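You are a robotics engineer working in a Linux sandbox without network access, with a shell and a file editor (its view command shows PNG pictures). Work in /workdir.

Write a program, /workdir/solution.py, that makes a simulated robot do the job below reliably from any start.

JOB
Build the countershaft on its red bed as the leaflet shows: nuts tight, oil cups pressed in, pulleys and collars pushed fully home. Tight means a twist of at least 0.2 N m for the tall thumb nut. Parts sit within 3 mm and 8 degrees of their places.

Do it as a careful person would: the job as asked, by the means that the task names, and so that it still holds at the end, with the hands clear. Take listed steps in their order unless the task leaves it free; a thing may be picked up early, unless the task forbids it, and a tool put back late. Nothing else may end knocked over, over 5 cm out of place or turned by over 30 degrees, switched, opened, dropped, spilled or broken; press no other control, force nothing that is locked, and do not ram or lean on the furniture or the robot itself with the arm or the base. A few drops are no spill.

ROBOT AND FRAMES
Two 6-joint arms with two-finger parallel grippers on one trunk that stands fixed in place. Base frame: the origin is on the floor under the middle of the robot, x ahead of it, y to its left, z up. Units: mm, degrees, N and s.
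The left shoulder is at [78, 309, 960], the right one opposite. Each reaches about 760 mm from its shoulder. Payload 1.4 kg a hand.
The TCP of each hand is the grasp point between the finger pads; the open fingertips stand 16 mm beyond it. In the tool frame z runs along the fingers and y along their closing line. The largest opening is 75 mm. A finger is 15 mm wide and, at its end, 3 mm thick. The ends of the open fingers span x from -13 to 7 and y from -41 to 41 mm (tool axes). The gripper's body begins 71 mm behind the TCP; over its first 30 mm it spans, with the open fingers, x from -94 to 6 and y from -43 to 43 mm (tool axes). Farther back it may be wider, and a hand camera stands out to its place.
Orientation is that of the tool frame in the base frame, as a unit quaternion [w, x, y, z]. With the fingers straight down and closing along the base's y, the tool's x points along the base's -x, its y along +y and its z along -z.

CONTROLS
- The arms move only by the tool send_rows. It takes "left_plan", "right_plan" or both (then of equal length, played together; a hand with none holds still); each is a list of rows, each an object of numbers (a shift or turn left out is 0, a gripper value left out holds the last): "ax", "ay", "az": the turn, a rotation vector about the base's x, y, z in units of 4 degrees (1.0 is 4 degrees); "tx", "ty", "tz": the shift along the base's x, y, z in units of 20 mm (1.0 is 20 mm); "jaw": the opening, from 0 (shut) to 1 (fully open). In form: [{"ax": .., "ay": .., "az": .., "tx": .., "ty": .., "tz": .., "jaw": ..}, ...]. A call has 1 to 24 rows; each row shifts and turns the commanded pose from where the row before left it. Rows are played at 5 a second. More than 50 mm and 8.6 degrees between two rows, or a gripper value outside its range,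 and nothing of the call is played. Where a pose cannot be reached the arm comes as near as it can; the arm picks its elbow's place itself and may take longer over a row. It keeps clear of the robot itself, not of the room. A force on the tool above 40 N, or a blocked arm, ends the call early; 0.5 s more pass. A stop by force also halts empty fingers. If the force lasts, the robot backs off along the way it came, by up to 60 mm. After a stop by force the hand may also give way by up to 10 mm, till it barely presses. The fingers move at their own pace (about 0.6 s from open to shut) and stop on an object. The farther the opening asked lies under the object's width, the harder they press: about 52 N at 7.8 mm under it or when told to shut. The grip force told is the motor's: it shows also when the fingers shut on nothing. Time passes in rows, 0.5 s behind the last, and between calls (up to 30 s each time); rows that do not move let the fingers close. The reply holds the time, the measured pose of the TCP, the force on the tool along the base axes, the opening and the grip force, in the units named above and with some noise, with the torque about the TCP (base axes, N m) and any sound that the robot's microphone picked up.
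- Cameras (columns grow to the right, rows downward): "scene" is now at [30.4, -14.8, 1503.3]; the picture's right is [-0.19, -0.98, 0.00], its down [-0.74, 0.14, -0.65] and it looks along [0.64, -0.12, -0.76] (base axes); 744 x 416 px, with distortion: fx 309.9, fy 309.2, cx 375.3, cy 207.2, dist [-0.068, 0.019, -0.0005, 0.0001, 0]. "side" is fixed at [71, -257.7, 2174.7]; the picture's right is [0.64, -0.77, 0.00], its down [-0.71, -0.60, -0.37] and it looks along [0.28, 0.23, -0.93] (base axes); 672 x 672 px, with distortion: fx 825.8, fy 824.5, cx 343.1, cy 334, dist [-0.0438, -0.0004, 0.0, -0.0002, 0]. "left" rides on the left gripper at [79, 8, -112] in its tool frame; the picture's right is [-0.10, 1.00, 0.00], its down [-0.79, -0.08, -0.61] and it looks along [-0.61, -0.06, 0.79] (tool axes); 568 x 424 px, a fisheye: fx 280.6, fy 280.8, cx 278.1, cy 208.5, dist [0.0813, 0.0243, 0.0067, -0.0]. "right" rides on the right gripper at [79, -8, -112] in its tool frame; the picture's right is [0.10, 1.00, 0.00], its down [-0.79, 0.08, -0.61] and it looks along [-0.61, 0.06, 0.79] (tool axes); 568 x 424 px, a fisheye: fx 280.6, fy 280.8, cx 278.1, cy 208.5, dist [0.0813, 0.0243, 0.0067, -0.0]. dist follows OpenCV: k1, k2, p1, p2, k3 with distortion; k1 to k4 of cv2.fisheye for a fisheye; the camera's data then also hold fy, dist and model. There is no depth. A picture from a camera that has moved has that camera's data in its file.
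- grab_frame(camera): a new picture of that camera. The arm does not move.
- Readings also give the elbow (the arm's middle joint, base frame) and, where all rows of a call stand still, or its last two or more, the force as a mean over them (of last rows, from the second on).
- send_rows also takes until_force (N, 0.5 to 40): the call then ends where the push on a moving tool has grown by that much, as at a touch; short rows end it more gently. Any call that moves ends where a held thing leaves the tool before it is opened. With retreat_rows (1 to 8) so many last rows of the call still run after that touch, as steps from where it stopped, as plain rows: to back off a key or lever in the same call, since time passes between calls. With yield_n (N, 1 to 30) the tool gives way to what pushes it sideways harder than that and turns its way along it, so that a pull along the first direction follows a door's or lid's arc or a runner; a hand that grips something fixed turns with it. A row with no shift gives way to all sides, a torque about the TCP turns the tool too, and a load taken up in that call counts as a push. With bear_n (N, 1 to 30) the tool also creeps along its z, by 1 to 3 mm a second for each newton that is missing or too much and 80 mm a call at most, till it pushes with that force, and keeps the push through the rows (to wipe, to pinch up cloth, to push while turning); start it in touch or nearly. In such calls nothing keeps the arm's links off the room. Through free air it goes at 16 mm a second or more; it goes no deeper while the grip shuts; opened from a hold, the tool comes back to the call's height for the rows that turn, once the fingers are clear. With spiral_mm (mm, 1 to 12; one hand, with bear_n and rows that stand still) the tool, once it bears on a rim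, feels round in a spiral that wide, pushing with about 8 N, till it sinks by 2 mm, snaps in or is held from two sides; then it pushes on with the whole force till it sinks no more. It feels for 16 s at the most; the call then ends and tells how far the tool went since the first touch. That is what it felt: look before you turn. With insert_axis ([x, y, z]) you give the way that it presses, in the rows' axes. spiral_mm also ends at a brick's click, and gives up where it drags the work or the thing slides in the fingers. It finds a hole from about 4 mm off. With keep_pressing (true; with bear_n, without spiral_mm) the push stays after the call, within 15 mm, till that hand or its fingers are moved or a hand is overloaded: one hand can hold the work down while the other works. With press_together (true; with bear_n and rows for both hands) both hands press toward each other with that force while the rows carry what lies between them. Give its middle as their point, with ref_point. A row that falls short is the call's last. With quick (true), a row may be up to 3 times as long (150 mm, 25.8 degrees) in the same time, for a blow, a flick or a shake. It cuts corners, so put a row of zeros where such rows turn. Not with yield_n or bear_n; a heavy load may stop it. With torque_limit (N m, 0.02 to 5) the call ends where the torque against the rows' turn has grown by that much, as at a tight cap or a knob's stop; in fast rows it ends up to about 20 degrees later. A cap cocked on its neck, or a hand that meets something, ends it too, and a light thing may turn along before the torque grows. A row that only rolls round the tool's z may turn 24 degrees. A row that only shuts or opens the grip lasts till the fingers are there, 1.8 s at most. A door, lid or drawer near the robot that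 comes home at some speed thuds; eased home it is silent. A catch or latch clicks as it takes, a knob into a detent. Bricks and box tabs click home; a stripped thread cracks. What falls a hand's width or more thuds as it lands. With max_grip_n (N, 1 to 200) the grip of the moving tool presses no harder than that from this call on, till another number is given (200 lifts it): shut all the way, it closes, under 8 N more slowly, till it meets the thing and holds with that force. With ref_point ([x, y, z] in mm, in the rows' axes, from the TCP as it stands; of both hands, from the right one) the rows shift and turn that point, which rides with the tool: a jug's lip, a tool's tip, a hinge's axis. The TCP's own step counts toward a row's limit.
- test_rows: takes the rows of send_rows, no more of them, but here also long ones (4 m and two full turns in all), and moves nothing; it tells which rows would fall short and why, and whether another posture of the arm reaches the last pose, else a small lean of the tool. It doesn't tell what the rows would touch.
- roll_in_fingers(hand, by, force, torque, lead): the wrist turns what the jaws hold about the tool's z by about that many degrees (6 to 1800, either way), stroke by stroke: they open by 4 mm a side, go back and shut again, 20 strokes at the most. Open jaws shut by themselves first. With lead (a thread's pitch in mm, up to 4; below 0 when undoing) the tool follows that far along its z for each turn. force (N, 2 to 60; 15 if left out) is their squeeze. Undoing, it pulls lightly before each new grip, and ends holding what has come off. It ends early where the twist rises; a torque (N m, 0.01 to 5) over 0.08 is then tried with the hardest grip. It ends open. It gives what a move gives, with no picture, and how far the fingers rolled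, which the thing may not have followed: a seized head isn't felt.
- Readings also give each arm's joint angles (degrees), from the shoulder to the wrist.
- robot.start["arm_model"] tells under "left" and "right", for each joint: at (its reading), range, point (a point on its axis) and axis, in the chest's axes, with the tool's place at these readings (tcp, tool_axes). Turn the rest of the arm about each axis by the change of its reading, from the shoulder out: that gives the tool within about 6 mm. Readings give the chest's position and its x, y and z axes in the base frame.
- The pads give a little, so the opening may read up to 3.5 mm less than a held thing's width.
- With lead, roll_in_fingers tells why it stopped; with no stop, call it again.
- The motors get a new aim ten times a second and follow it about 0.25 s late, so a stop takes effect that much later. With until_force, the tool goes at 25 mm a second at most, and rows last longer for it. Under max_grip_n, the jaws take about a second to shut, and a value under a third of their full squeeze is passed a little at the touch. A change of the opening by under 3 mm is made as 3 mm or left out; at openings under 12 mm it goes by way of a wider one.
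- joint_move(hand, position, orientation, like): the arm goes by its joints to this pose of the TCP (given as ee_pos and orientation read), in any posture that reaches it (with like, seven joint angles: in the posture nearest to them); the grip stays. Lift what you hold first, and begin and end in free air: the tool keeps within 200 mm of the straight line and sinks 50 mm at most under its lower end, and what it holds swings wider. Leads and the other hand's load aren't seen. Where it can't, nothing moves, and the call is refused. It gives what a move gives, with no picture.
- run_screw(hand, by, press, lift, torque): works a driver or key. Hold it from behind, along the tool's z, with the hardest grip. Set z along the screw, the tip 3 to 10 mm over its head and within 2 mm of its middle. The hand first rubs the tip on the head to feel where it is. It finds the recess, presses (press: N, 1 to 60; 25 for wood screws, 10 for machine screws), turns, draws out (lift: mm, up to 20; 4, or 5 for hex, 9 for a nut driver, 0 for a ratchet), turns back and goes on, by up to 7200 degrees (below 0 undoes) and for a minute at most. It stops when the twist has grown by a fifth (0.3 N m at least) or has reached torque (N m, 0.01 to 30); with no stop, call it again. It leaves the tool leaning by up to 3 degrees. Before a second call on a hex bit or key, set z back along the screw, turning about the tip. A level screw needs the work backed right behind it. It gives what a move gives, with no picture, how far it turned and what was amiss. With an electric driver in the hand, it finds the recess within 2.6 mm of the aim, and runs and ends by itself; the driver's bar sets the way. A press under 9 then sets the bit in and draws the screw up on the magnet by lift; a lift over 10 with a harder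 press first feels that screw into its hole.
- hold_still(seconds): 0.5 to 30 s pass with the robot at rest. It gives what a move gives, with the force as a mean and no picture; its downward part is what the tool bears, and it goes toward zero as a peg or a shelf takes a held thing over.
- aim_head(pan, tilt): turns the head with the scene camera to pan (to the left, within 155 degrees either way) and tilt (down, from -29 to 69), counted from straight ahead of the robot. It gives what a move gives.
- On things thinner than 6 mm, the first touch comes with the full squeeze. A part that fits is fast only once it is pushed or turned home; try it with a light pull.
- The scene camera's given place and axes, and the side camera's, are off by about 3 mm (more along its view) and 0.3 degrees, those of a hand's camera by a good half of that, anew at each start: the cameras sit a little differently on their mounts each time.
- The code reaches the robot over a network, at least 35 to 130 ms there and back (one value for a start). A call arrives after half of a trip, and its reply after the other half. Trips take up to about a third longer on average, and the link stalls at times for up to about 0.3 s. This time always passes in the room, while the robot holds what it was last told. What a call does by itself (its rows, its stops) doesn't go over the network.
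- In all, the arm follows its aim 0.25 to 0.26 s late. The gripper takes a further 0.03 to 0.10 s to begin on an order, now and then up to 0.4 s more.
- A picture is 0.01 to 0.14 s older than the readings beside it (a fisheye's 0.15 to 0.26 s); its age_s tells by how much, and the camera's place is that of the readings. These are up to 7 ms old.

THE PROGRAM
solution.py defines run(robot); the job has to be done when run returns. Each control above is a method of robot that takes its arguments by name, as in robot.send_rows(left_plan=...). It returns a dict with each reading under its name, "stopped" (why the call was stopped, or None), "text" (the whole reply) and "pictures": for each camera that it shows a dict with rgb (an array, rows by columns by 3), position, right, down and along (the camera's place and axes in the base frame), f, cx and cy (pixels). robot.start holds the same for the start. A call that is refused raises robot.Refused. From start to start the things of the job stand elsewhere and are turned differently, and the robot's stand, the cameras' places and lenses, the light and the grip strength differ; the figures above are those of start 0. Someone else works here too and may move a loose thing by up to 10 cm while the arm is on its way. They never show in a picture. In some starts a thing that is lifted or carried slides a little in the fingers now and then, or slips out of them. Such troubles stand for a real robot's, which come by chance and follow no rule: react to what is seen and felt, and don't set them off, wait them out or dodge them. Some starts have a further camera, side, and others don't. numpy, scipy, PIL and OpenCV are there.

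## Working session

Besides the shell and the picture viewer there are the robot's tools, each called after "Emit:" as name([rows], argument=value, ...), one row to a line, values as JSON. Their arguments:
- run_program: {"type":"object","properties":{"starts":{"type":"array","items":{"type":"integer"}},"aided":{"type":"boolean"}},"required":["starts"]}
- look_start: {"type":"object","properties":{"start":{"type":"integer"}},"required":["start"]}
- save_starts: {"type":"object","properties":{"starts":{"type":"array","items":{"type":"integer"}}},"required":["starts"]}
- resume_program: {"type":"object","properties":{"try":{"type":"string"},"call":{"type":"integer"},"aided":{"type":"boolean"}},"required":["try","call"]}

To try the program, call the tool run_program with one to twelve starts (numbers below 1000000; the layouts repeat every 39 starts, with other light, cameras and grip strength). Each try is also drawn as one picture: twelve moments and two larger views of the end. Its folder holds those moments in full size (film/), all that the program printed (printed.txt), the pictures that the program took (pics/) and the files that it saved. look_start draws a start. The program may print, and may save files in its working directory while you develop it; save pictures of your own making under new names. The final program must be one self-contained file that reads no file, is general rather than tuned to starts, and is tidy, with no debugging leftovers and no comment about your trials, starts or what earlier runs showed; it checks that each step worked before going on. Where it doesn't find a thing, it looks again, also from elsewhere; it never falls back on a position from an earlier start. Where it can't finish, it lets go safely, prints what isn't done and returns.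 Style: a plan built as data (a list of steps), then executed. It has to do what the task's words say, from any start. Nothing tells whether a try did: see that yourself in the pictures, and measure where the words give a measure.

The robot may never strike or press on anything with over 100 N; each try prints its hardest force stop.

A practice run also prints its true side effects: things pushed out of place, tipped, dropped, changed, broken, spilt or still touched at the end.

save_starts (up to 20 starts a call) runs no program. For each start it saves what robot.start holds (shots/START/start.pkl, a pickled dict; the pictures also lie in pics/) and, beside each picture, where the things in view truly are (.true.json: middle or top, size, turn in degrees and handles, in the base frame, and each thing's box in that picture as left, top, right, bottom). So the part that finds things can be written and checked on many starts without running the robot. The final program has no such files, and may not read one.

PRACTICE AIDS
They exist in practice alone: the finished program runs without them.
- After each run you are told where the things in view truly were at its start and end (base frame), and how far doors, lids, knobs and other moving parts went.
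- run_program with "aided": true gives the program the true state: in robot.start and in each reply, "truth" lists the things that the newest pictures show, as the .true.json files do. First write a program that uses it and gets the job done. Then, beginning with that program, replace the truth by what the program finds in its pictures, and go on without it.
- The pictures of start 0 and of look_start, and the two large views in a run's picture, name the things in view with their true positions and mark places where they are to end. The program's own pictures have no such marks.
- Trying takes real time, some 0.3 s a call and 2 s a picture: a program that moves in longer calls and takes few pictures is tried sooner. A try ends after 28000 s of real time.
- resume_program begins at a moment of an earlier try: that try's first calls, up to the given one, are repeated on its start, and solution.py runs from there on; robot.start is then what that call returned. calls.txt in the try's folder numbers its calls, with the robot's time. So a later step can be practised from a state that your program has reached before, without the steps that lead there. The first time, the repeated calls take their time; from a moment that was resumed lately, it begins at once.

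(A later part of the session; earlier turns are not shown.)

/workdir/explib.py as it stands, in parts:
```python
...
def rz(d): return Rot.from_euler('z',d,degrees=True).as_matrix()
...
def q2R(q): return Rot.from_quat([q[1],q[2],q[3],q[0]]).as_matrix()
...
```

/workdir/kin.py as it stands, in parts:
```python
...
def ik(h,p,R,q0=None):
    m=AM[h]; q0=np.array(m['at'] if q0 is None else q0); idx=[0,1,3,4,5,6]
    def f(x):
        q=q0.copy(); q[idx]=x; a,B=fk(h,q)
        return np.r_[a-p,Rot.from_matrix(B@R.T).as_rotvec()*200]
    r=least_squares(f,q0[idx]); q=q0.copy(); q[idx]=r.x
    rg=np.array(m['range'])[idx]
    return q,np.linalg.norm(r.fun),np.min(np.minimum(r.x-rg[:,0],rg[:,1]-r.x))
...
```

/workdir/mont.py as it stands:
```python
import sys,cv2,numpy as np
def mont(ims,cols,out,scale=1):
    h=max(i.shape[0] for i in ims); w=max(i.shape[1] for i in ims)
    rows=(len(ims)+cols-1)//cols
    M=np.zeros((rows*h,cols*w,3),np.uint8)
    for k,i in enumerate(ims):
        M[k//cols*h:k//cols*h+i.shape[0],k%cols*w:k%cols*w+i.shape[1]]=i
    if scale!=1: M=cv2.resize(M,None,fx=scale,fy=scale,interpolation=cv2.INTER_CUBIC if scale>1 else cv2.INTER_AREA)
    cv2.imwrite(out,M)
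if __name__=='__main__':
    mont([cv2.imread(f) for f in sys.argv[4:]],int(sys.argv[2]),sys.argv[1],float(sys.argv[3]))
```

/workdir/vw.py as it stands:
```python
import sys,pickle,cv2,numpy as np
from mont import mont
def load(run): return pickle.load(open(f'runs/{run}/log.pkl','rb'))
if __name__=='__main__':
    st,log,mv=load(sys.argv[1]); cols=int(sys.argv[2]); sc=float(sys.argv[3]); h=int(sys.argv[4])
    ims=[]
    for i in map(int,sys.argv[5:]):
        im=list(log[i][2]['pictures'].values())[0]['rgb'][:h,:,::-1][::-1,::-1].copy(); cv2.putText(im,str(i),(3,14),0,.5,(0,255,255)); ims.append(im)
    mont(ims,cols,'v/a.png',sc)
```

View /workdir/v/a.png

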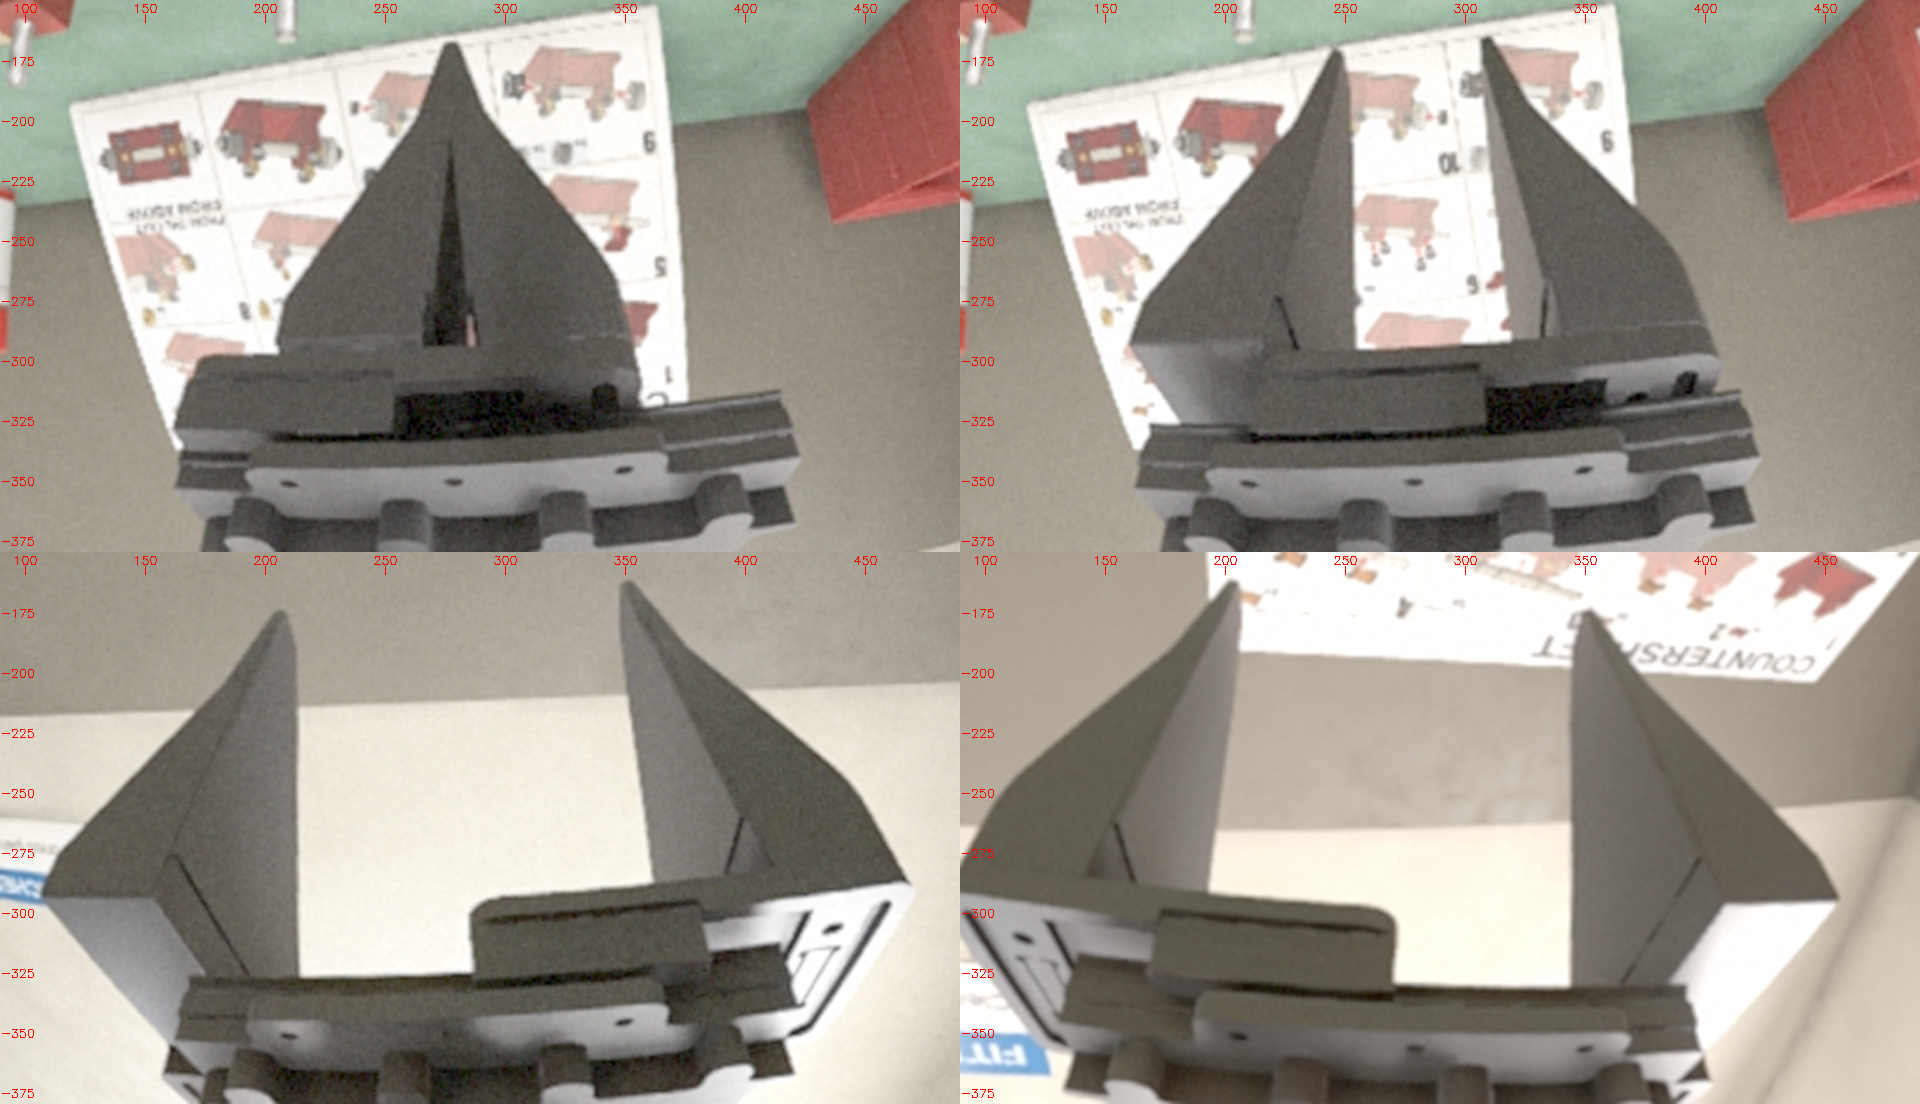

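```bash
cd /workdir; cat > t.py <<'E'
from vw import *
from kin import *
np.set_printoptions(precision=2,suppress=True,linewidth=150)
st,log,mv=load('006_start0')
for h in('left','right'):
    A=[];B=[]
    for l in log:
        if l[1]!=h: continue
        p=l[2]['pictures'][h]; R=q2R(l[3][h+'_orientation']); t=np.array(l[3][h+'_ee_pos'])
        A.append(R.T@(p['position']-t)); B.append(R.T@np.stack([p['right'],p['down'],p['along']],1))
    A=np.array(A);B=np.array(B); print(h,A.mean(0),A.std(0)); 
    with np.printoptions(precision=5): print(B.mean(0).T)
    if h=='left': c,C=A.mean(0),B.mean(0)
p=log[5][2]['pictures']['left']
def bp(uv,y):
    K=np.array([[p['f'],0,p['cx']],[0,p['fy'],p['cy']],[0,0,1]])
    x=cv2.fisheye.undistortPoints(np.array([[uv]],float),K,p['dist'])[0,0]; d=C@np.r_[x,1]
    return c+d*(y-c[1])/d[1]
for uv in [(207,173),(210,179),(212,190),(213.5,215),(213.5,260),(214,325),(200,185),(162,275),(155,293)]: print(uv,bp(uv,-37.5))
for uv in [(350,161),(348,170),(348,185),(351,215),(356,260),(361,287),(357,175),(399,260),(411,280)]: print(uv,bp(uv,37.5))
print('cam in tool over starts')
for s in range(0,12):
    s_=pickle.load(open(f'shots/{s}/start.pkl','rb')); h='left'
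    p=s_['pictures'][h]; R=q2R(s_[h+'_orientation']); t=np.array(s_[h+'_ee_pos'])
    print(R.T@(p['position']-t),R.T@p['along'],p['f'],p['fy'],p['cx'],p['cy'],p['dist'],p['rgb'].shape,s_['pictures']['right']['f'],s_['pictures']['scene']['f'])
q0=None
for m in mv[43:90]:
    h,pc,Rc,r=m
    if h!='left': continue
    qc,_,_=ik(h,pc,Rc,np.array(r[h+'_joint angles'])); qm,_,_=ik(h,np.array(r[h+'_ee_pos']),q2R(r[h+'_orientation']),qc)
    i=[0,1,3,4,5,6]
    if q0 is not None: print((qc-qm)[i],'dq',(qm-q0)[i],'read-ik',(np.array(r[h+'_joint angles'])-qm)[i])
    q0=qm
E
python3 t.py | head -75
```

```text
left [  77.37    9.05 -111.52] [0.19 0.14 0.18]
[[-0.0965   0.99533 -0.00135]
 [-0.78677 -0.07709 -0.6124 ]
 [-0.60965 -0.05803  0.79054]]
right [  79.07   -7.69 -113.09] [0.23 0.21 0.19]
[[ 0.09828  0.99517 -0.00111]
 [-0.78675  0.07701 -0.61248]
 [-0.60941  0.06105  0.7905 ]]
(207, 173) [  3.74 -37.5   21.04]
(210, 179) [ -1.61 -37.5   23.3 ]
(212, 190) [ -8.06 -37.5   21.57]
(213.5, 215) [-19.13 -37.5   12.21]
(213.5, 260) [-34.09 -37.5   -8.92]
(214, 325) [-53.02 -37.5  -38.51]
(200, 185) [  5.71 -37.5    5.84]
(162, 275) [  8.09 -37.5  -53.78]
(155, 293) [  8.4  -37.5  -61.56]
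(350, 161) [11.84 37.5   6.26]
(348, 170) [ 4.92 37.5   9.56]
(348, 185) [-2.97 37.5   7.82]
(351, 215) [-14.15  37.5   -2.91]
(356, 260) [-28.26  37.5  -20.81]
(361, 287) [-31.92  37.5  -34.59]
(357, 175) [12.64 37.5  -8.09]
(399, 260) [ 17.09  37.5  -61.34]
(411, 280) [ 19.3   37.5  -70.22]
cam in tool over starts
[  77.12    8.96 -111.58] [-0.61 -0.06  0.79] 280.6 280.8 278.1 208.5 [ 0.08  0.02  0.01 -0.  ] (424, 568, 3) 280.6 309.9
[  77.55    9.13 -111.49] [-0.61 -0.06  0.79] 280.6 280.8 278.1 208.5 [ 0.08  0.02  0.01 -0.  ] (424, 568, 3) 280.6 319.6
[  77.5     9.03 -111.38] [-0.61 -0.06  0.79] 280.6 280.8 278.1 208.5 [ 0.08  0.02  0.01 -0.  ] (424, 568, 3) 280.6 323.4
[  77.08    9.2  -111.7 ] [-0.61 -0.06  0.79] 280.6 280.8 278.1 208.5 [ 0.08  0.02  0.01 -0.  ] (424, 568, 3) 280.6 272.1
[  77.42    9.44 -111.7 ] [-0.61 -0.06  0.79] 280.6 280.8 278.1 208.5 [ 0.08  0.02  0.01 -0.  ] (424, 568, 3) 280.6 343.4
[  77.25    9.27 -111.46] [-0.61 -0.06  0.79] 280.6 280.8 278.1 208.5 [ 0.08  0.02  0.01 -0.  ] (424, 568, 3) 280.6 330.8
[  77.61    9.37 -111.47] [-0.61 -0.06  0.79] 280.6 280.8 278.1 208.5 [ 0.08  0.02  0.01 -0.  ] (424, 568, 3) 280.6 366.6
[  77.49    8.97 -111.63] [-0.61 -0.06  0.79] 280.6 280.8 278.1 208.5 [ 0.08  0.02  0.01 -0.  ] (424, 568, 3) 280.6 296.3
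[  77.28    8.95 -111.42] [-0.61 -0.06  0.79] 280.6 280.8 278.1 208.5 [ 0.08  0.02  0.01 -0.  ] (424, 568, 3) 280.6 282.8
[  77.28    8.68 -111.57] [-0.61 -0.06  0.79] 280.6 280.8 278.1 208.5 [ 0.08  0.02  0.01 -0.  ] (424, 568, 3) 280.6 288.5
[  76.91    8.95 -111.68] [-0.61 -0.06  0.79] 280.6 280.8 278.1 208.5 [ 0.08  0.02  0.01 -0.  ] (424, 568, 3) 280.6 337.0
[  77.42    9.02 -111.47] [-0.61 -0.06  0.79] 280.6 280.8 278.1 208.5 [ 0.08  0.02  0.01 -0.  ] (424, 568, 3) 280.6 317.9
[-0.14 -1.28 -0.17  0.25  0.19  0.03] dq [-0.03 -0.06  0.11 -0.19 -0.08 -0.02] read-ik [0.05 0.01 0.03 0.02 0.06 0.03]
[ 0.15 -0.89  0.42 -0.54  0.43  0.05] dq [  3.34  -0.26   3.8  -12.76   5.19   0.38] read-ik [ 0.01  0.07  0.03 -0.03  0.07 -0.05]
[ 0.17 -0.45 -0.81  0.48  0.56  0.55] dq [-0.02 -0.02  0.06  0.34 -0.07 -0.05] read-ik [ 0.04  0.1  -0.12  0.13  0.14  0.11]
[-0.13  0.09 -0.92  0.2   0.03 -0.21] dq [-0.27  0.09 -0.32 -0.05 -0.09  0.08] read-ik [ 0.01  0.   -0.01 -0.02 -0.07 -0.08]
[ 0.36 -1.56  0.62 -0.43  0.49  0.23] dq [ 0.85 -1.36  4.76 -2.52  0.21  0.31] read-ik [ 0.06 -0.04  0.03 -0.01  0.12  0.11]
[-0.26  0.71 -1.17  1.2   0.22  0.01] dq [-0.3   0.16 -4.06  1.86  0.06  0.06] read-ik [ 0.06  0.   -0.01  0.04  0.06 -0.04]
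[-0.37  0.45 -0.69  0.42  0.12 -0.29] dq [-0.09  1.46 -1.38  0.18 -0.04 -0.02] read-ik [ 0.05 -0.06  0.17 -0.15  0.11 -0.02]
[-0.   -1.44  0.06 -0.01  0.21  0.14] dq [ 0.31 -0.37  2.48 -1.01  0.67 -0.  ] read-ik [ 0.04  0.01  0.09 -0.04  0.04  0.08]
[-0.08 -0.24 -1.32  1.07  0.34  0.35] dq [-0.03  0.02 -2.19  3.    0.06  1.09] read-ik [-0.03 -0.01 -0.02 -0.04 -0.02 -0.01]
[ 0.03 -1.07  0.27 -0.02  0.56  0.11] dq [ 0.05 -0.09  1.91 -4.03  1.14 -0.17] read-ik [ 0.02 -0.02 -0.03  0.09 -0.06  0.06]
[-0.35 -0.56 -1.23  1.04 -0.59 -0.35] dq [-0.11  0.13 -0.32  1.12 -0.57 -0.47] read-ik [-0.07 -0.05  0.09 -0.03 -0.09 -0.07]
[-0.27 -1.29  0.38  0.79 -0.6  -0.6 ] dq [-0.07 -1.    0.19  1.04 -1.24 -0.42] read-ik [ 0.    0.05 -0.    0.03 -0.06 -0.05]
[ 0.1  -0.46 -0.84  0.02  0.4  -0.29] dq [ 0.19  0.1  -0.17 -0.05  0.13 -0.01] read-ik [ 0.02 -0.05  0.07 -0.12  0.01 -0.04]
[-0.55  0.47 -1.2   0.24  0.17 -0.26] dq [-0.35  0.1  -0.74  0.12  0.1   0.02] read-ik [-0.04 -0.05  0.11 -0.14 -0.09 -0.05]
[-0.1   0.96 -1.56  1.47  0.57  0.52] dq [ 0.2   0.11 -1.91  1.38 -0.04  0.15] read-ik [-0.04 -0.06  0.03 -0.02 -0.05 -0.  ]
[-0.36 -0.32 -0.02 -0.04 -0.09 -0.36] dq [-0.29 -0.09  2.27 -1.83 -0.95 -1.22] read-ik [ 0.05 -0.07  0.06 -0.09  0.1   0.02]
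[-0.02  0.31 -1.33  0.99  0.48  0.62] dq [ 0.27  0.02 -0.25  1.07  1.55  1.81] read-ik [-0.03  0.01  0.01  0.03 -0.05  0.11]
[-0.44 -1.01 -0.    0.35 -0.02 -0.14] dq [-0.47 -0.27  2.71 -3.2  -0.19 -0.79] read-ik [-0.05  0.08 -0.1   0.13  0.04  0.1 ]
[ 0.26 -0.08 -0.2   0.24  0.56  0.28] dq [ 0.31  0.26 -2.01  1.11  0.15  0.26] read-ik [ 0.03 -0.08  0.11 -0.08 -0.01  0.04]
[ 0.09  0.45 -0.62  0.82 -0.15  0.27] dq [ 0.01  0.02 -1.66  2.03 -0.05 -0.02] read-ik [ 0.02  0.    0.07 -0.01  0.04  0.06]
[ 0.12 -0.36  0.34  0.05 -0.23 -0.21] dq [-0.05 -0.19  1.43 -1.36  0.   -0.07] read-ik [-0.03  0.09 -0.07  0.16 -0.06 -0.07]
[ 0.23 -0.02 -0.89  0.16  0.42  0.22] dq [ 0.23  0.21 -0.36  0.36  0.53  0.3 ] read-ik [-0.05 -0.11  0.2  -0.2   0.01  0.03]
[-0.21 -0.04 -0.23  0.38 -0.18 -0.52] dq [-0.27 -0.14  0.16 -0.56 -1.49 -1.02] read-ik [ 0.02  0.03 -0.06  0.16  0.1   0.05]
[ 0.04 -1.04  0.37  0.49  0.33  0.28] dq [ 0.2  -0.02  1.37  0.2   0.18  0.65] read-ik [ 0.02  0.04  0.07 -0.14  0.02 -0.1 ]
[-0.47 -1.03  0.28 -0.33  0.46 -0.2 ] dq [-0.26  0.03  0.61 -2.13  0.76 -0.2 ] read-ik [-0.03  0.02  0.06 -0.11 -0.04  0.  ]
[ 0.02 -1.31  0.39  0.47  0.14  0.02] dq [ 0.15 -2.62  3.62 -0.63 -0.1   0.01] read-ik [ 0.02  0.04  0.04  0.02 -0.04 -0.01]
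[ 0.19  1.16 -1.2   1.27  0.36  0.61] dq [-0.14  2.36 -6.23  3.53 -0.15  0.35] read-ik [ 0.06 -0.02  0.17 -0.11  0.11  0.04]
[-0.09  0.04  0.14  0.18 -0.22 -0.06] dq [-0.03 -0.16  1.55 -1.99 -1.07 -1.82] read-ik [-0.01  0.04  0.02 -0.02  0.07  0.06]
[ 0.03  0.1  -0.21  0.31  0.51  0.44] dq [ 0.12  0.04  0.08 -0.16  0.4   0.45] read-ik [-0.03  0.    0.04 -0.06 -0.02  0.01]
[ 0.   -0.45 -0.91  1.04 -0.09 -0.26] dq [-0.06 -0.12  0.11  0.67 -0.4  -0.16] read-ik [ 0.03  0.02 -0.07  0.07  0.07 -0.03]
[-0.    0.12 -0.6   0.26  0.56  0.35] dq [ 0.08  0.03  0.08 -0.58  0.92  0.62] read-ik [-0.05  0.09 -0.15  0.15 -0.05 -0.05]
[-0.24  0.99 -1.44  1.16 -0.25  0.35] dq [-0.11  1.34 -3.13  3.46 -0.76  0.11] read-ik [-0.04 -0.05  0.09 -0.11 -0.09 -0.06]
[ 0.45 -0.1  -0.63  0.65  0.54  0.5 ] dq [ 0.41 -0.2   0.21 -0.24  0.92  0.88] read-ik [ 0.05  0.05 -0.12  0.13 -0.01 -0.04]
[-0.37 -1.32  0.06  0.55 -0.16 -0.38] dq [-1.15  0.04  1.04  0.16 -2.27 -1.68] read-ik [ 0.    0.02  0.04 -0.03 -0.04  0.04]
[ 0.1   0.69 -0.44  0.22  0.64  0.33] dq [ 0.19  0.8  -3.08  0.75  0.31  0.19] read-ik [0.02 0.01 0.02 0.02 0.05 0.05]
[ 0.25 -0.69  0.08  0.43  0.46  0.53] dq [ 0.19 -0.05  1.74 -0.32  1.15  1.21] read-ik [ 0.03 -0.03  0.18 -0.16  0.    0.04]
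```

```bash
cd /workdir; cat > geo.py <<'E'
import numpy as np, cv2
from scipy.spatial.transform import Rotation as Rot

def pose(p=(0,0,0),R=None):
    T=np.eye(4); T[:3,3]=p
    if R is not None: T[:3,:3]=R
    return T
def inv(T): return pose(-T[:3,:3].T@T[:3,3],T[:3,:3].T)
def apply(T,P): return np.asarray(P,float)@T[:3,:3].T+T[:3,3]
def expm(x): return pose(x[:3],cv2.Rodrigues(np.radians(np.asarray(x[3:],float)))[0])
def logm(T): return np.r_[T[:3,3],Rot.from_matrix(T[:3,:3]).as_rotvec(degrees=True)]
def arc(r,a0,a1,n,c=(0,0)):
    a=np.radians(np.linspace(a0,a1,n)); return np.c_[c[0]+r*np.cos(a),c[1]+r*np.sin(a)]
def circle(r,c=(0,0),n=40): return arc(r*1.0015,0,360,n+1,c)[:-1]
def rect(a0,a1,b0,b1): return np.array([[a0,b0],[a1,b0],[a1,b1],[a0,b1]],float)

class Slab:
    """An outline with holes, drawn out along y or z."""
    def __init__(s,axis,lo,hi,outline,*holes,top=None,rims=(1,1),drawn=True):
        s.order=[0,1,2] if axis=='z' else [0,2,1]
        s.lo,s.hi,s.rims,s.drawn=lo,hi,rims,drawn
        s.loops=[]; s.tops=[]
        for k,l in enumerate((outline,)+holes):
            l=np.asarray(l,float); t=l if top is None or k else np.asarray(top,float)
            n=np.roll(l,-1,0); ccw=(l[:,0]*n[:,1]-l[:,1]*n[:,0]).sum()>0
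            if ccw!=(k==0): l,t=l[::-1],t[::-1]
            s.loops.append(l); s.tops.append(t)
    def verts(s):
        return np.vstack([np.c_[np.vstack([l,t]),np.repeat([s.lo,s.hi],len(l))][:,s.order] for l,t in zip(s.loops,s.tops)])
    def prepare(s):
        A=[];B=[]
        for l,t in zip(s.loops,s.tops):
            l=(l+t)/2 if abs(s.hi-s.lo)>2.5 else min(l,t,key=lambda a:np.ptp(a[:,0]))
            e=np.roll(l,-1,0)-l; e/=np.linalg.norm(e,axis=1)[:,None]; n=np.c_[e[:,1],-e[:,0]]; m=n+np.roll(n,1,0)
            l=l-0.15*m/np.maximum((m*n).sum(1),.3)[:,None]
            A.append(l);B.append(np.roll(l,-1,0))
        s.A=np.vstack(A); s.E=np.vstack(B)-s.A; s.box=s.A.min(0),s.A.max(0)
    def blocks(s,C,P):
        C=C[s.order]; D=P[:,s.order]-C; D=np.where(np.abs(D)<1e-9,1e-9,D)
        a=(np.r_[s.box[0],s.lo+.12]-C)/D; b=(np.r_[s.box[1],s.hi-.12]-C)/D
        out=np.zeros(len(P),bool)
        i=np.nonzero(np.maximum(np.minimum(a,b).max(1),0)<np.minimum(np.maximum(a,b).min(1),1))[0]
        if len(i):
            t0=np.maximum(np.minimum(a,b)[i,2],0)[:,None]; t1=np.minimum(np.maximum(a,b)[i,2],1)[:,None]
            d=D[i,:2]; w=s.A-C[:2]; den=d[:,:1]*s.E[:,1]-d[:,1:]*s.E[:,0]; den=np.where(np.abs(den)<1e-12,1e-12,den)
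            t=(w[:,0]*s.E[:,1]-w[:,1]*s.E[:,0])/den; u=(w[:,0]*d[:,1:]-w[:,1]*d[:,:1])/den
            hit=(u>=0)&(u<1)&(t>t0)
            out[i]=(hit&(t<t1)).any(1)|(hit.sum(1)%2==1)
        return out

def lathe(axis,profile,bore=None,c=(0,0)):
    out=[]
    for (h0,r0),(h1,r1) in zip(profile,profile[1:]):
        if h1-h0>1e-6:
            holes=[circle(bore,c)] if bore else []
            out.append(Slab(axis,h0,h1,circle(r0,c),*holes,top=circle(r1,c)))
    return out

class Shape:
    def __init__(s,slabs,light=False):
        s.slabs=slabs; s.V=np.vstack([b.verts() for b in slabs])
        if light: return
        fixed=[];smooth=[];k=0
        for b in slabs:
            b.prepare()
            for j,l in enumerate(b.loops):
                n=len(l); i=np.arange(n); nx=(i+1)%n; pv=(i-1)%n
                e=l[nx]-l; e/=np.linalg.norm(e,axis=1)[:,None]; soft=(e*e[pv]).sum(1)>.95
                if b.drawn:
                    for end in (0,1):
                        inner=j>0 and any(o is not b and len(o.loops)>1 and o.order==b.order and abs((o.lo if end else o.hi)-(b.hi if end else b.lo))<1e-6 for o in slabs)
                        if b.rims[end] and not inner: fixed+=list(zip(k+end*n+i,k+end*n+nx))
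                    fixed+=list(zip(k+i[~soft],k+n+i[~soft]))
                    if j==0: smooth+=list(zip(k+i[soft],k+n+i[soft],k+pv[soft],k+nx[soft]))
                k+=2*n
        seen={}
        for a,b in fixed: seen.setdefault(tuple(np.round((s.V[a]+s.V[b])*10).astype(int)),(a,b))
        s.fixed=np.array(list(seen.values()),int).reshape(-1,2); s.smooth=np.array(smooth,int).reshape(-1,4)
        s.centre=(s.V.min(0)+s.V.max(0))/2; s.radius=np.linalg.norm(s.V-s.centre,axis=1).max()
    def edges(s,C):
        a,b,p,n=(s.V[s.smooth[:,k]] for k in range(4)); m=np.cross(b-a,C-a)
        rim=((p-a)*m).sum(1)*((n-a)*m).sum(1)>0
        return np.vstack([s.fixed,s.smooth[rim,:2]])
    def blocks(s,C,P):
        D=P-C; t=np.clip(D@(s.centre-C)/(D*D).sum(1),0,1)
        i=np.nonzero(np.linalg.norm(C+t[:,None]*D-s.centre,axis=1)<s.radius)[0]; out=np.zeros(len(P),bool)
        if len(i):
            for b in s.slabs: out[i]|=b.blocks(C,P[i])
        return out

class Picture:
    def __init__(s,p):
        s.p=p; s.T=pose(p['position'],np.c_[p['right'],p['down'],p['along']])
        s.f=np.array([p['f'],p.get('fy',p['f'])]); s.c=np.array([p['cx'],p['cy']]); s.k=np.r_[p.get('dist',[]),np.zeros(5)]
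        s.fish=p.get('model')=='fisheye'; s.im=cv2.GaussianBlur(p['rgb'].astype(np.float32),(0,0),.6); s.size=np.array(s.im.shape[1::-1])
    def project(s,P):
        k=s.k
        if s.fish:
            r=np.hypot(P[:,0],P[:,1])+1e-9; t=np.minimum(np.arctan2(r,P[:,2]),1.4); q=t*t
            return P[:,:2]*(t*(1+q*(k[0]+q*(k[1]+q*(k[2]+q*k[3]))))/r)[:,None]*s.f+s.c
        x,y=(P[:,:2]/np.maximum(P[:,2:],1)).T; q=np.minimum(x*x+y*y,3); g=1+q*(k[0]+q*(k[1]+q*k[4]))
        return np.c_[x*g+2*k[2]*x*y+k[3]*(q+2*x*x),y*g+k[2]*(q+2*y*y)+2*k[3]*x*y]*s.f+s.c
    def read(s,uv,im=None):
        uv=uv.astype(np.float32); return cv2.remap(s.im if im is None else im,uv[...,0],uv[...,1],cv2.INTER_LINEAR,borderMode=cv2.BORDER_REPLICATE)
    def inside(s,uv,m=3): return ((uv>m)&(uv<s.size-1-m)).all(1)
    def steps(s,uv,n,reach,keep=4):
        """Colour steps across each sample: their offsets and strengths."""
        o=np.arange(-reach-1,reach+1.01,.5); t=np.c_[-n[:,1],n[:,0]]; line=uv[:,None]+o[None,:,None]*n[:,None]
        prof=sum(s.read(line+a*t[:,None]) for a in(-1.2,0,1.2))/3
        g=np.linalg.norm(prof[:,2:]-prof[:,:-2],axis=2); l,m,r=g[:,:-2],g[:,1:-1],g[:,2:]
        peak=np.where((m>l)&(m>=r),m,0); off=o[2:-2]+.25*np.clip((l-r)/np.minimum(l-2*m+r,-1e-6),-1,1)
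        i=np.argsort(-peak,1)[:,:keep]; peak=np.take_along_axis(peak,i,1)
        return np.take_along_axis(off,i,1),peak**2/(peak**2+64)

def outline(pic,shape,T,gap=3.):
    """Samples on the edges of a shape whose pose in the camera is T."""
    E=shape.edges(inv(T)[:3,3]); V=apply(T,shape.V); uv=pic.project(V)
    L=np.linalg.norm(uv[E[:,0]]-uv[E[:,1]],axis=1); L[(V[E[:,0],2]<5)&(V[E[:,1],2]<5)]=0; end=np.cumsum(L)
    at=np.arange(gap/2,end[-1],gap); k=np.searchsorted(end,at)
    return E[k],1-(end[k]-at)/L[k]
def points(V,E,t): return V[E[:,0]]+t[:,None]*(V[E[:,1]]-V[E[:,0]])
def normals(pic,P,D):
    uv=pic.project(P); t=pic.project(P+.1*D/np.linalg.norm(D,axis=1)[:,None])-uv; t/=np.linalg.norm(t,axis=1)[:,None]+1e-12
    return uv,np.c_[-t[:,1],t[:,0]]
E
cat > models.py <<'E'
from geo import *
D0=dict(bx=55,by=85,bh=12,py=55,pw=14,pb=46,pt=41,ph=66,seat=14,sx=30,sr=4,sh=92,sc=.7,
 cl=41,cw=14,ce=10,c0=20,c1=13,ch=26,cs=14,cx=30,chr=4.7,cor=3,
 hl=17.5,hf=14.5,hF=17.5,hR=14,hr=10,
 al=124,am=37,aj=73,aM=12,aJ=10,aE=8,ac=.8,
 nR=12.3,nr=7,nh=29,nk=16,nb=4.3,
 oh=31,oR=8.5,or_=7.5,ol=27,ob=13,ox=5.5,oy=10,os=3,
 spR=13,spw=5,spb=8.2,coR=15,cow=6,cob=8.2,vR=29,vw=10,vf=7.5,vr=19,vg=3,vb=8.2,fR=27,fw=15,ff=12.5,fr=23,fb=8.2,
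 tx=139,ty=104,th=12,rx=25,ry=100,rh=8)
def build(D,light=False,only=None):
    g=type('D',(),D); S={}
    ped=np.vstack([[(-g.pb,g.bh),(g.pb,g.bh),(g.pt,g.ph)],arc(g.seat,0,-180,17,(0,g.ph)),[(-g.pt,g.ph)]])
    def bed():
        b=[Slab('z',0,g.bh,rect(-g.bx,g.bx,-g.by,g.by))]
        for y in(-g.py,g.py):
            b.append(Slab('y',y-g.pw,y+g.pw,ped))
            for x in(-g.sx,g.sx): b+=lathe('z',[(g.ph,g.sr),(g.sh-g.sc,g.sr)],c=(x,y))+[Slab('z',g.sh-g.sc,g.sh,circle(g.sr-g.sc,(x,y)),rims=(0,1))]; b[-2].rims=(1,0)
        return b
    S['bed']=bed
    def cap():
        o=np.vstack([[(g.cl,0),(g.cl,g.ce),(g.c0,g.ce),(g.c1,g.ch),(-g.c1,g.ch),(-g.c0,g.ce),(-g.cl,g.ce),(-g.cl,0)],arc(g.cs,180,0,17)])
        return [Slab('y',-g.cw,g.cw,o)]+[Slab('z',z-.01,z,circle(r,(x,0)),rims=(0,1)) for x,z,r in((g.cx,g.ce,g.chr),(-g.cx,g.ce,g.chr),(0,g.ch,g.cor))]
    S['cap']=cap
    def shell(s):
        half=lambda R:np.vstack([arc(R,0,180*s,19),arc(g.hr,180*s,0,19)])
        return [Slab('y',-g.hl,-g.hf,half(g.hF),rims=(1,0)),Slab('y',-g.hf,g.hf,half(g.hR),rims=(0,0)),Slab('y',g.hf,g.hl,half(g.hF),rims=(0,1))]+[Slab('y',y-.005,y+.005,np.vstack([arc(g.hF,0,180*s,19),arc(g.hR,180*s,0,19)]),rims=(1,0)) for y in(-g.hf,g.hf)]
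    S['lower']=lambda:shell(-1); S['upper']=lambda:shell(1)
    def sym(p): return [(-h,r) for h,r in p[::-1]]+p
    S['shaft']=lambda:lathe('y',sym([(g.am,g.aM),(g.am,g.aJ),(g.aj,g.aJ),(g.aj,g.aE),(g.al,g.aE)]))
    S['nut']=lambda:lathe('z',[(0,g.nr),(g.nk,g.nr),(g.nk,g.nR),(g.nh,g.nR)],g.nb)
    S['cup']=lambda:lathe('z',[(0,g.os),(g.oy,g.os),(g.oy,g.ox),(g.ob,g.ox),(g.ob,g.or_),(g.ol,g.or_),(g.ol,g.oR),(g.oh,g.oR)])
    S['spacer']=lambda:lathe('y',sym([(g.spw,g.spR)]),g.spb)
    S['collar']=lambda:lathe('y',sym([(g.cow,g.coR)]),g.cob)
    S['vee']=lambda:lathe('y',sym([(g.vg,g.vr),(g.vf,g.vR),(g.vw,g.vR)]),g.vb)
    S['flanged']=lambda:lathe('y',sym([(g.ff,g.fr),(g.ff,g.fR),(g.fw,g.fR)]),g.fb)
    S['tray']=lambda:[Slab('z',0,g.th,rect(-g.tx,g.tx,-g.ty,g.ty))]
    S['rest']=lambda:[Slab('z',0,g.rh,rect(-g.rx,g.rx,-g.ry,g.ry))]
    return {k:Shape(v(),light) for k,v in S.items() if only is None or k in only}
E
cat > ba.py <<'E'
from models import *
from explib import q2R,rz
import pickle,sys
from mont import mont
np.set_printoptions(precision=2,suppress=True,linewidth=160)
def P(x,y,z,yaw=0): return pose((x,y,z),rz(yaw))
OBJ=[['bed',P(587,4,740,-2)],['shaft',P(479,27,774,3)],['rest',P(479,27,740,3)],['tray',P(570,280,740)],['tray',P(570,-220,740)]]
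for y,s in((212,1),(-152,-1)):
    OBJ+=[['lower',P(465,y,774)],['upper',P(530,y,752)],['cap',P(615,y,752)],['nut',P(465,y+68*s,752)],['nut',P(530,y+68*s,752)],['cup',P(615,y+68*s,754)]]
OBJ+=[['spacer',P(465,348,765)],['vee',P(551,348,781)],['collar',P(636,348,767)],['flanged',P(499,-288,779)],['collar',P(600,-288,767)]]
FING=np.array([(7,0,18),(-4,0,18),(-50,0,-40),(-50,0,-70),(10,0,-70),(7,3,18),(-4,3,18),(10,28,-55),(10,28,-70),(-50,28,-70)],float)
def handmask(pic,CT,w):
    m=np.zeros(pic.im.shape[:2],np.uint8)
    for s in(-1,1):
        V=FING.copy(); V[:,1]=s*(V[:,1]+w/2); cv2.fillConvexPoly(m,cv2.convexHull(np.round(pic.project(apply(CT,V))).astype(np.int32)),1)
    m[285:]=1
    return cv2.dilate(m,np.ones((11,11),np.uint8))
def samples(pic,S,OBJ,Tc,mask,gap=3,maxd=420):
    out=[]
    for k,(n,T) in enumerate(OBJ):
        M=inv(Tc)@T
        if np.linalg.norm(apply(M,S[n].centre))-S[n].radius>maxd: continue
        E,t=outline(pic,S[n],M,gap); Pc=apply(M,points(S[n].V,E,t)); uv=pic.project(Pc); ok=pic.inside(uv)&(Pc[:,2]>10)
        E,t,uv,Pc=E[ok],t[ok],uv[ok],Pc[ok]; ok=mask[uv[:,1].round().astype(int),uv[:,0].round().astype(int)]==0
        if not ok.any(): continue
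        for n2,T2 in OBJ:
            M2=inv(T2)@Tc; ok&=~S[n2].blocks(M2[:3,3],apply(M2,Pc))
        if ok.any(): out.append((k,E[ok],t[ok]))
    return out
def world(S,OBJ,sm):
    Pw=np.vstack([apply(OBJ[k][1],points(S[OBJ[k][0]].V,E,t)) for k,E,t in sm])
    Dw=np.vstack([(S[OBJ[k][0]].V[E[:,1]]-S[OBJ[k][0]].V[E[:,0]])@OBJ[k][1][:3,:3].T for k,E,t in sm])
    return Pw,Dw
def maps(pic):
    gx=cv2.Sobel(pic.im,cv2.CV_32F,1,0)/8; gy=cv2.Sobel(pic.im,cv2.CV_32F,0,1)/8; M=[]
    for a in np.arange(8)*np.pi/8:
        g=((gx*np.cos(a)+gy*np.sin(a))**2).sum(2); M.append(g)
    M=np.array(M); M=(M-M.mean(0))/(M.mean(0)+30)
    return np.array([cv2.GaussianBlur(m,(0,0),2) for m in M])
def coarse(pic,Pw,Dw,Tc,M,R=36):
    res=[]; o=np.arange(-R,R+1,2); H,W=M.shape[1:]
    for roll in(-6,-3,0,3,6):
      for dz in(-8,0,8):
        T=Tc@expm([0,0,dz,0,0,roll]); uv,n=normals(pic,apply(inv(T),Pw[::2]),Dw[::2]@T[:3,:3])
        b=np.round(np.arctan2(n[:,1],n[:,0])/(np.pi/8)).astype(int)%8; u,v=np.round(uv).astype(int).T
        sc=M[b[:,None,None],np.clip(v[:,None,None]+o[None,:,None],0,H-1),np.clip(u[:,None,None]+o[None,None,:],0,W-1)].mean(0)
        i,j=np.unravel_index(sc.argmax(),sc.shape); res.append((sc[i,j],T@expm([0,0,0,np.degrees(o[i]/pic.f[1]),-np.degrees(o[j]/pic.f[0]),0])))
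    res.sort(key=lambda a:-a[0]); return res
def assoc(r,off,st,sig):
    d=off-r[:,None]; w=st*np.exp(-.5*(d/sig)**2); W=w.sum(1)
    return (w*d).sum(1)/(W+1e-9),W/(W+.15),w.max(1)
def camfit(pic,Pw,Dw,Tc,sigs):
    for sig in sigs:
        Pc=apply(inv(Tc),Pw); uv,n=normals(pic,Pc,Dw@Tc[:3,:3]); off,st=pic.steps(uv,n,np.ceil(2.5*sig))
        J=np.stack([((pic.project(apply(inv(expm(e*.01)),Pc))-uv)*n).sum(1)/.01 for e in np.eye(6)],1); x=np.zeros(6)
        for it in range(6):
            d,w,q=assoc(J@x,off,st,sig); x+=np.linalg.solve((J.T*w)@J+np.eye(6)*.1,(J.T*w)@d)
        Tc=Tc@expm(x)
    return Tc,q.mean()
def draw(pic,uv,box=None,sc=3,col=None):
    im=cv2.resize(pic.p['rgb'][:300,:,::-1].copy(),None,fx=sc,fy=sc,interpolation=cv2.INTER_CUBIC)
    for i,(u,v) in enumerate(uv): cv2.circle(im,(int((u+.5)*sc*16-8),int((v+.5)*sc*16-8)),12,(255,255,0) if col is None or col[i] else (255,0,255),-1,cv2.LINE_AA,4)
    return im[::-1,::-1].copy()
def views(run):
    st,log,mv=pickle.load(open(f'runs/{run}/log.pkl','rb')); out=[]
    for i,(tag,h,r,rd) in enumerate(log):
        if tag in('leaf','jaw'): continue
        pic=Picture(r['pictures'][h]); Tt=pose(rd[h+'_ee_pos'],q2R(rd[h+'_orientation']))
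        out.append(dict(i=i,h=h,pic=pic,Tt=Tt,q=rd[h+'_joint angles'],mask=handmask(pic,inv(pic.T)@Tt,rd[h+'_gripper_width'])))
    return out
if __name__=='__main__':
    S=build(D0); VS=views('006_start0'); ims=[]; cams={}
    for v in VS:
        pic=v['pic']; sm=samples(pic,S,OBJ,pic.T,v['mask']); Pw,Dw=world(S,OBJ,sm); res=coarse(pic,Pw,Dw,pic.T,maps(pic)); best=[]
        for sc,T in res[:3]:
            Pw,Dw=world(S,OBJ,samples(pic,S,OBJ,T,v['mask'])); best.append(camfit(pic,Pw,Dw,T,(4,3,2,1.5)))
        T,q=max(best,key=lambda a:a[1]); cams[v['i']]=T
        print(v['i'],v['h'],len(Pw),round(res[0][0],2),round(q,2),logm(inv(pic.T)@T))
        Pw,Dw=world(S,OBJ,samples(pic,S,OBJ,T,v['mask'])); cv2.imwrite(f"v/o{v['i']}.png",draw(pic,pic.project(apply(inv(T),Pw))))
    pickle.dump((cams,OBJ,D0),open('ba0.pkl','wb'))
E
time python3 ba.py; python3 mont.py v/a.png 1 1 v/o9.png v/o22.png
```

```text
6 left 1122 0.34 0.71 [-1.21 -0.07 -6.09 -1.05 -1.01  2.47]
7 left 1008 0.36 0.71 [-1.26 -0.2  -7.04 -1.02 -0.99  2.35]
8 left 976 0.29 0.74 [-1.99  0.99 -5.71 -0.73 -0.75  2.69]
9 left 1626 0.29 0.68 [-3.83  1.5  -1.5  -0.27 -0.98  2.97]
10 left 1124 0.33 0.63 [ 3.89  7.22 -5.58  0.38 -1.62  2.13]
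11 left 885 0.33 0.63 [ 1.71 -1.53 -5.76 -0.57 -1.39  2.49]
12 left 1206 0.33 0.72 [-2.6   1.52 -5.12 -0.69 -0.75  2.63]
13 left 2056 0.32 0.71 [-0.79 -1.05 -4.41 -1.26 -1.21  2.49]
14 left 2266 0.31 0.72 [-2.86 -1.68 -5.13 -1.29 -1.23  2.58]
15 left 2287 0.31 0.7 [-1.16 -1.03 -5.15 -1.08 -1.14  2.37]
16 left 2120 0.31 0.73 [-2.66 -2.83 -4.08 -1.37 -0.88  2.62]
17 left 1246 0.32 0.6 [ 2.4  -5.18 -6.86 -1.33 -1.88  2.51]
18 left 1793 0.39 0.7 [-2.13 -1.75 -2.44 -1.02 -0.93  3.07]
19 left 1602 0.28 0.69 [-2.32 -2.23 -4.41 -1.13 -1.16  2.89]
20 left 829 0.32 0.64 [-2.4   0.03 -6.22 -0.98 -1.42  2.54]
21 left 941 0.27 0.66 [-2.99 -0.92 -4.95 -0.72 -0.95  3.15]
22 left 1363 0.3 0.74 [-0.33 -1.84 -3.92 -0.94 -0.67  2.95]
23 left 1237 0.44 0.76 [-0.64 -0.91 -1.61 -0.82 -0.4   3.16]
24 left 1150 0.4 0.74 [-1.53 -0.87 -3.07 -0.75 -0.54  3.26]
25 left 1253 0.38 0.74 [-1.94 -1.02 -3.03 -0.79 -0.5   3.34]
26 left 1092 0.39 0.77 [ 0.38  0.48 -5.1  -0.54 -0.7   3.04]
27 left 561 0.4 0.75 [ 0.3   0.61 -6.66 -0.26 -0.67  3.24]
28 left 586 0.34 0.69 [-0.07  1.14 -5.67 -0.61 -0.69  2.97]
29 left 738 0.37 0.73 [ 0.27  6.18 -4.73  0.58 -0.85  2.6 ]
30 left 1008 0.38 0.78 [ 1.98  5.52 -3.96  0.62 -0.96  2.61]
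31 left 719 0.32 0.77 [ 5.33 -4.18 -5.47 -1.4  -2.23  2.3 ]
32 left 946 0.35 0.79 [ 5.1  -4.34 -3.62 -1.78 -2.23  2.06]
33 left 1171 0.37 0.71 [ 4.99 -2.97 -4.65 -1.38 -2.18  1.66]
34 left 1073 0.39 0.76 [ 6.35 -4.26 -6.32 -1.16 -2.53  1.86]
35 left 862 0.36 0.77 [ 6.5  -3.88 -7.87 -1.09 -2.47  1.8 ]
36 left 950 0.33 0.72 [-3.41  0.65 -5.13 -0.76 -0.87  3.16]
49 right 1344 0.24 0.68 [-12.85  -1.55   6.19   3.43   1.32  -1.26]
50 right 1311 0.2 0.55 [-9.78 -4.47  6.36  3.58  0.65 -1.75]
51 right 1511 0.22 0.69 [-9.38 -2.17 -1.56  2.74  1.44  1.31]
52 right 1135 0.33 0.57 [-7.84  2.44 10.26  2.38 -1.63 -2.63]
53 right 1347 0.24 0.69 [-13.26  -2.88   2.21   3.43   1.47   0.03]
54 right 2202 0.23 0.46 [-4.9  -0.29  9.14  1.87 -2.   -1.89]
55 right 1280 0.29 0.59 [-0.52  7.1   9.41  2.11 -2.1  -3.16]
56 right 1841 0.38 0.71 [-8.05  6.63  4.01  3.34  1.14 -0.07]
57 right 970 0.42 0.68 [-6.42 -0.08  3.89  3.46  1.76  0.05]
58 right 780 0.42 0.75 [-4.29 -0.01  4.39  3.09  1.56  0.24]
59 right 1532 0.38 0.74 [-5.21  4.75  4.14  3.08  1.61  0.72]
60 right 858 0.39 0.77 [ 2.03  2.86  3.43  2.36 -1.5  -1.8 ]
61 right 931 0.44 0.81 [-5.31 -6.91  5.67 -1.05  3.02  1.97]
62 right 929 0.44 0.76 [-3.23 -7.22  9.1  -1.16  3.36  1.57]
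real	0m18.997s
user	0m17.938s
sys	0m0.747s
```

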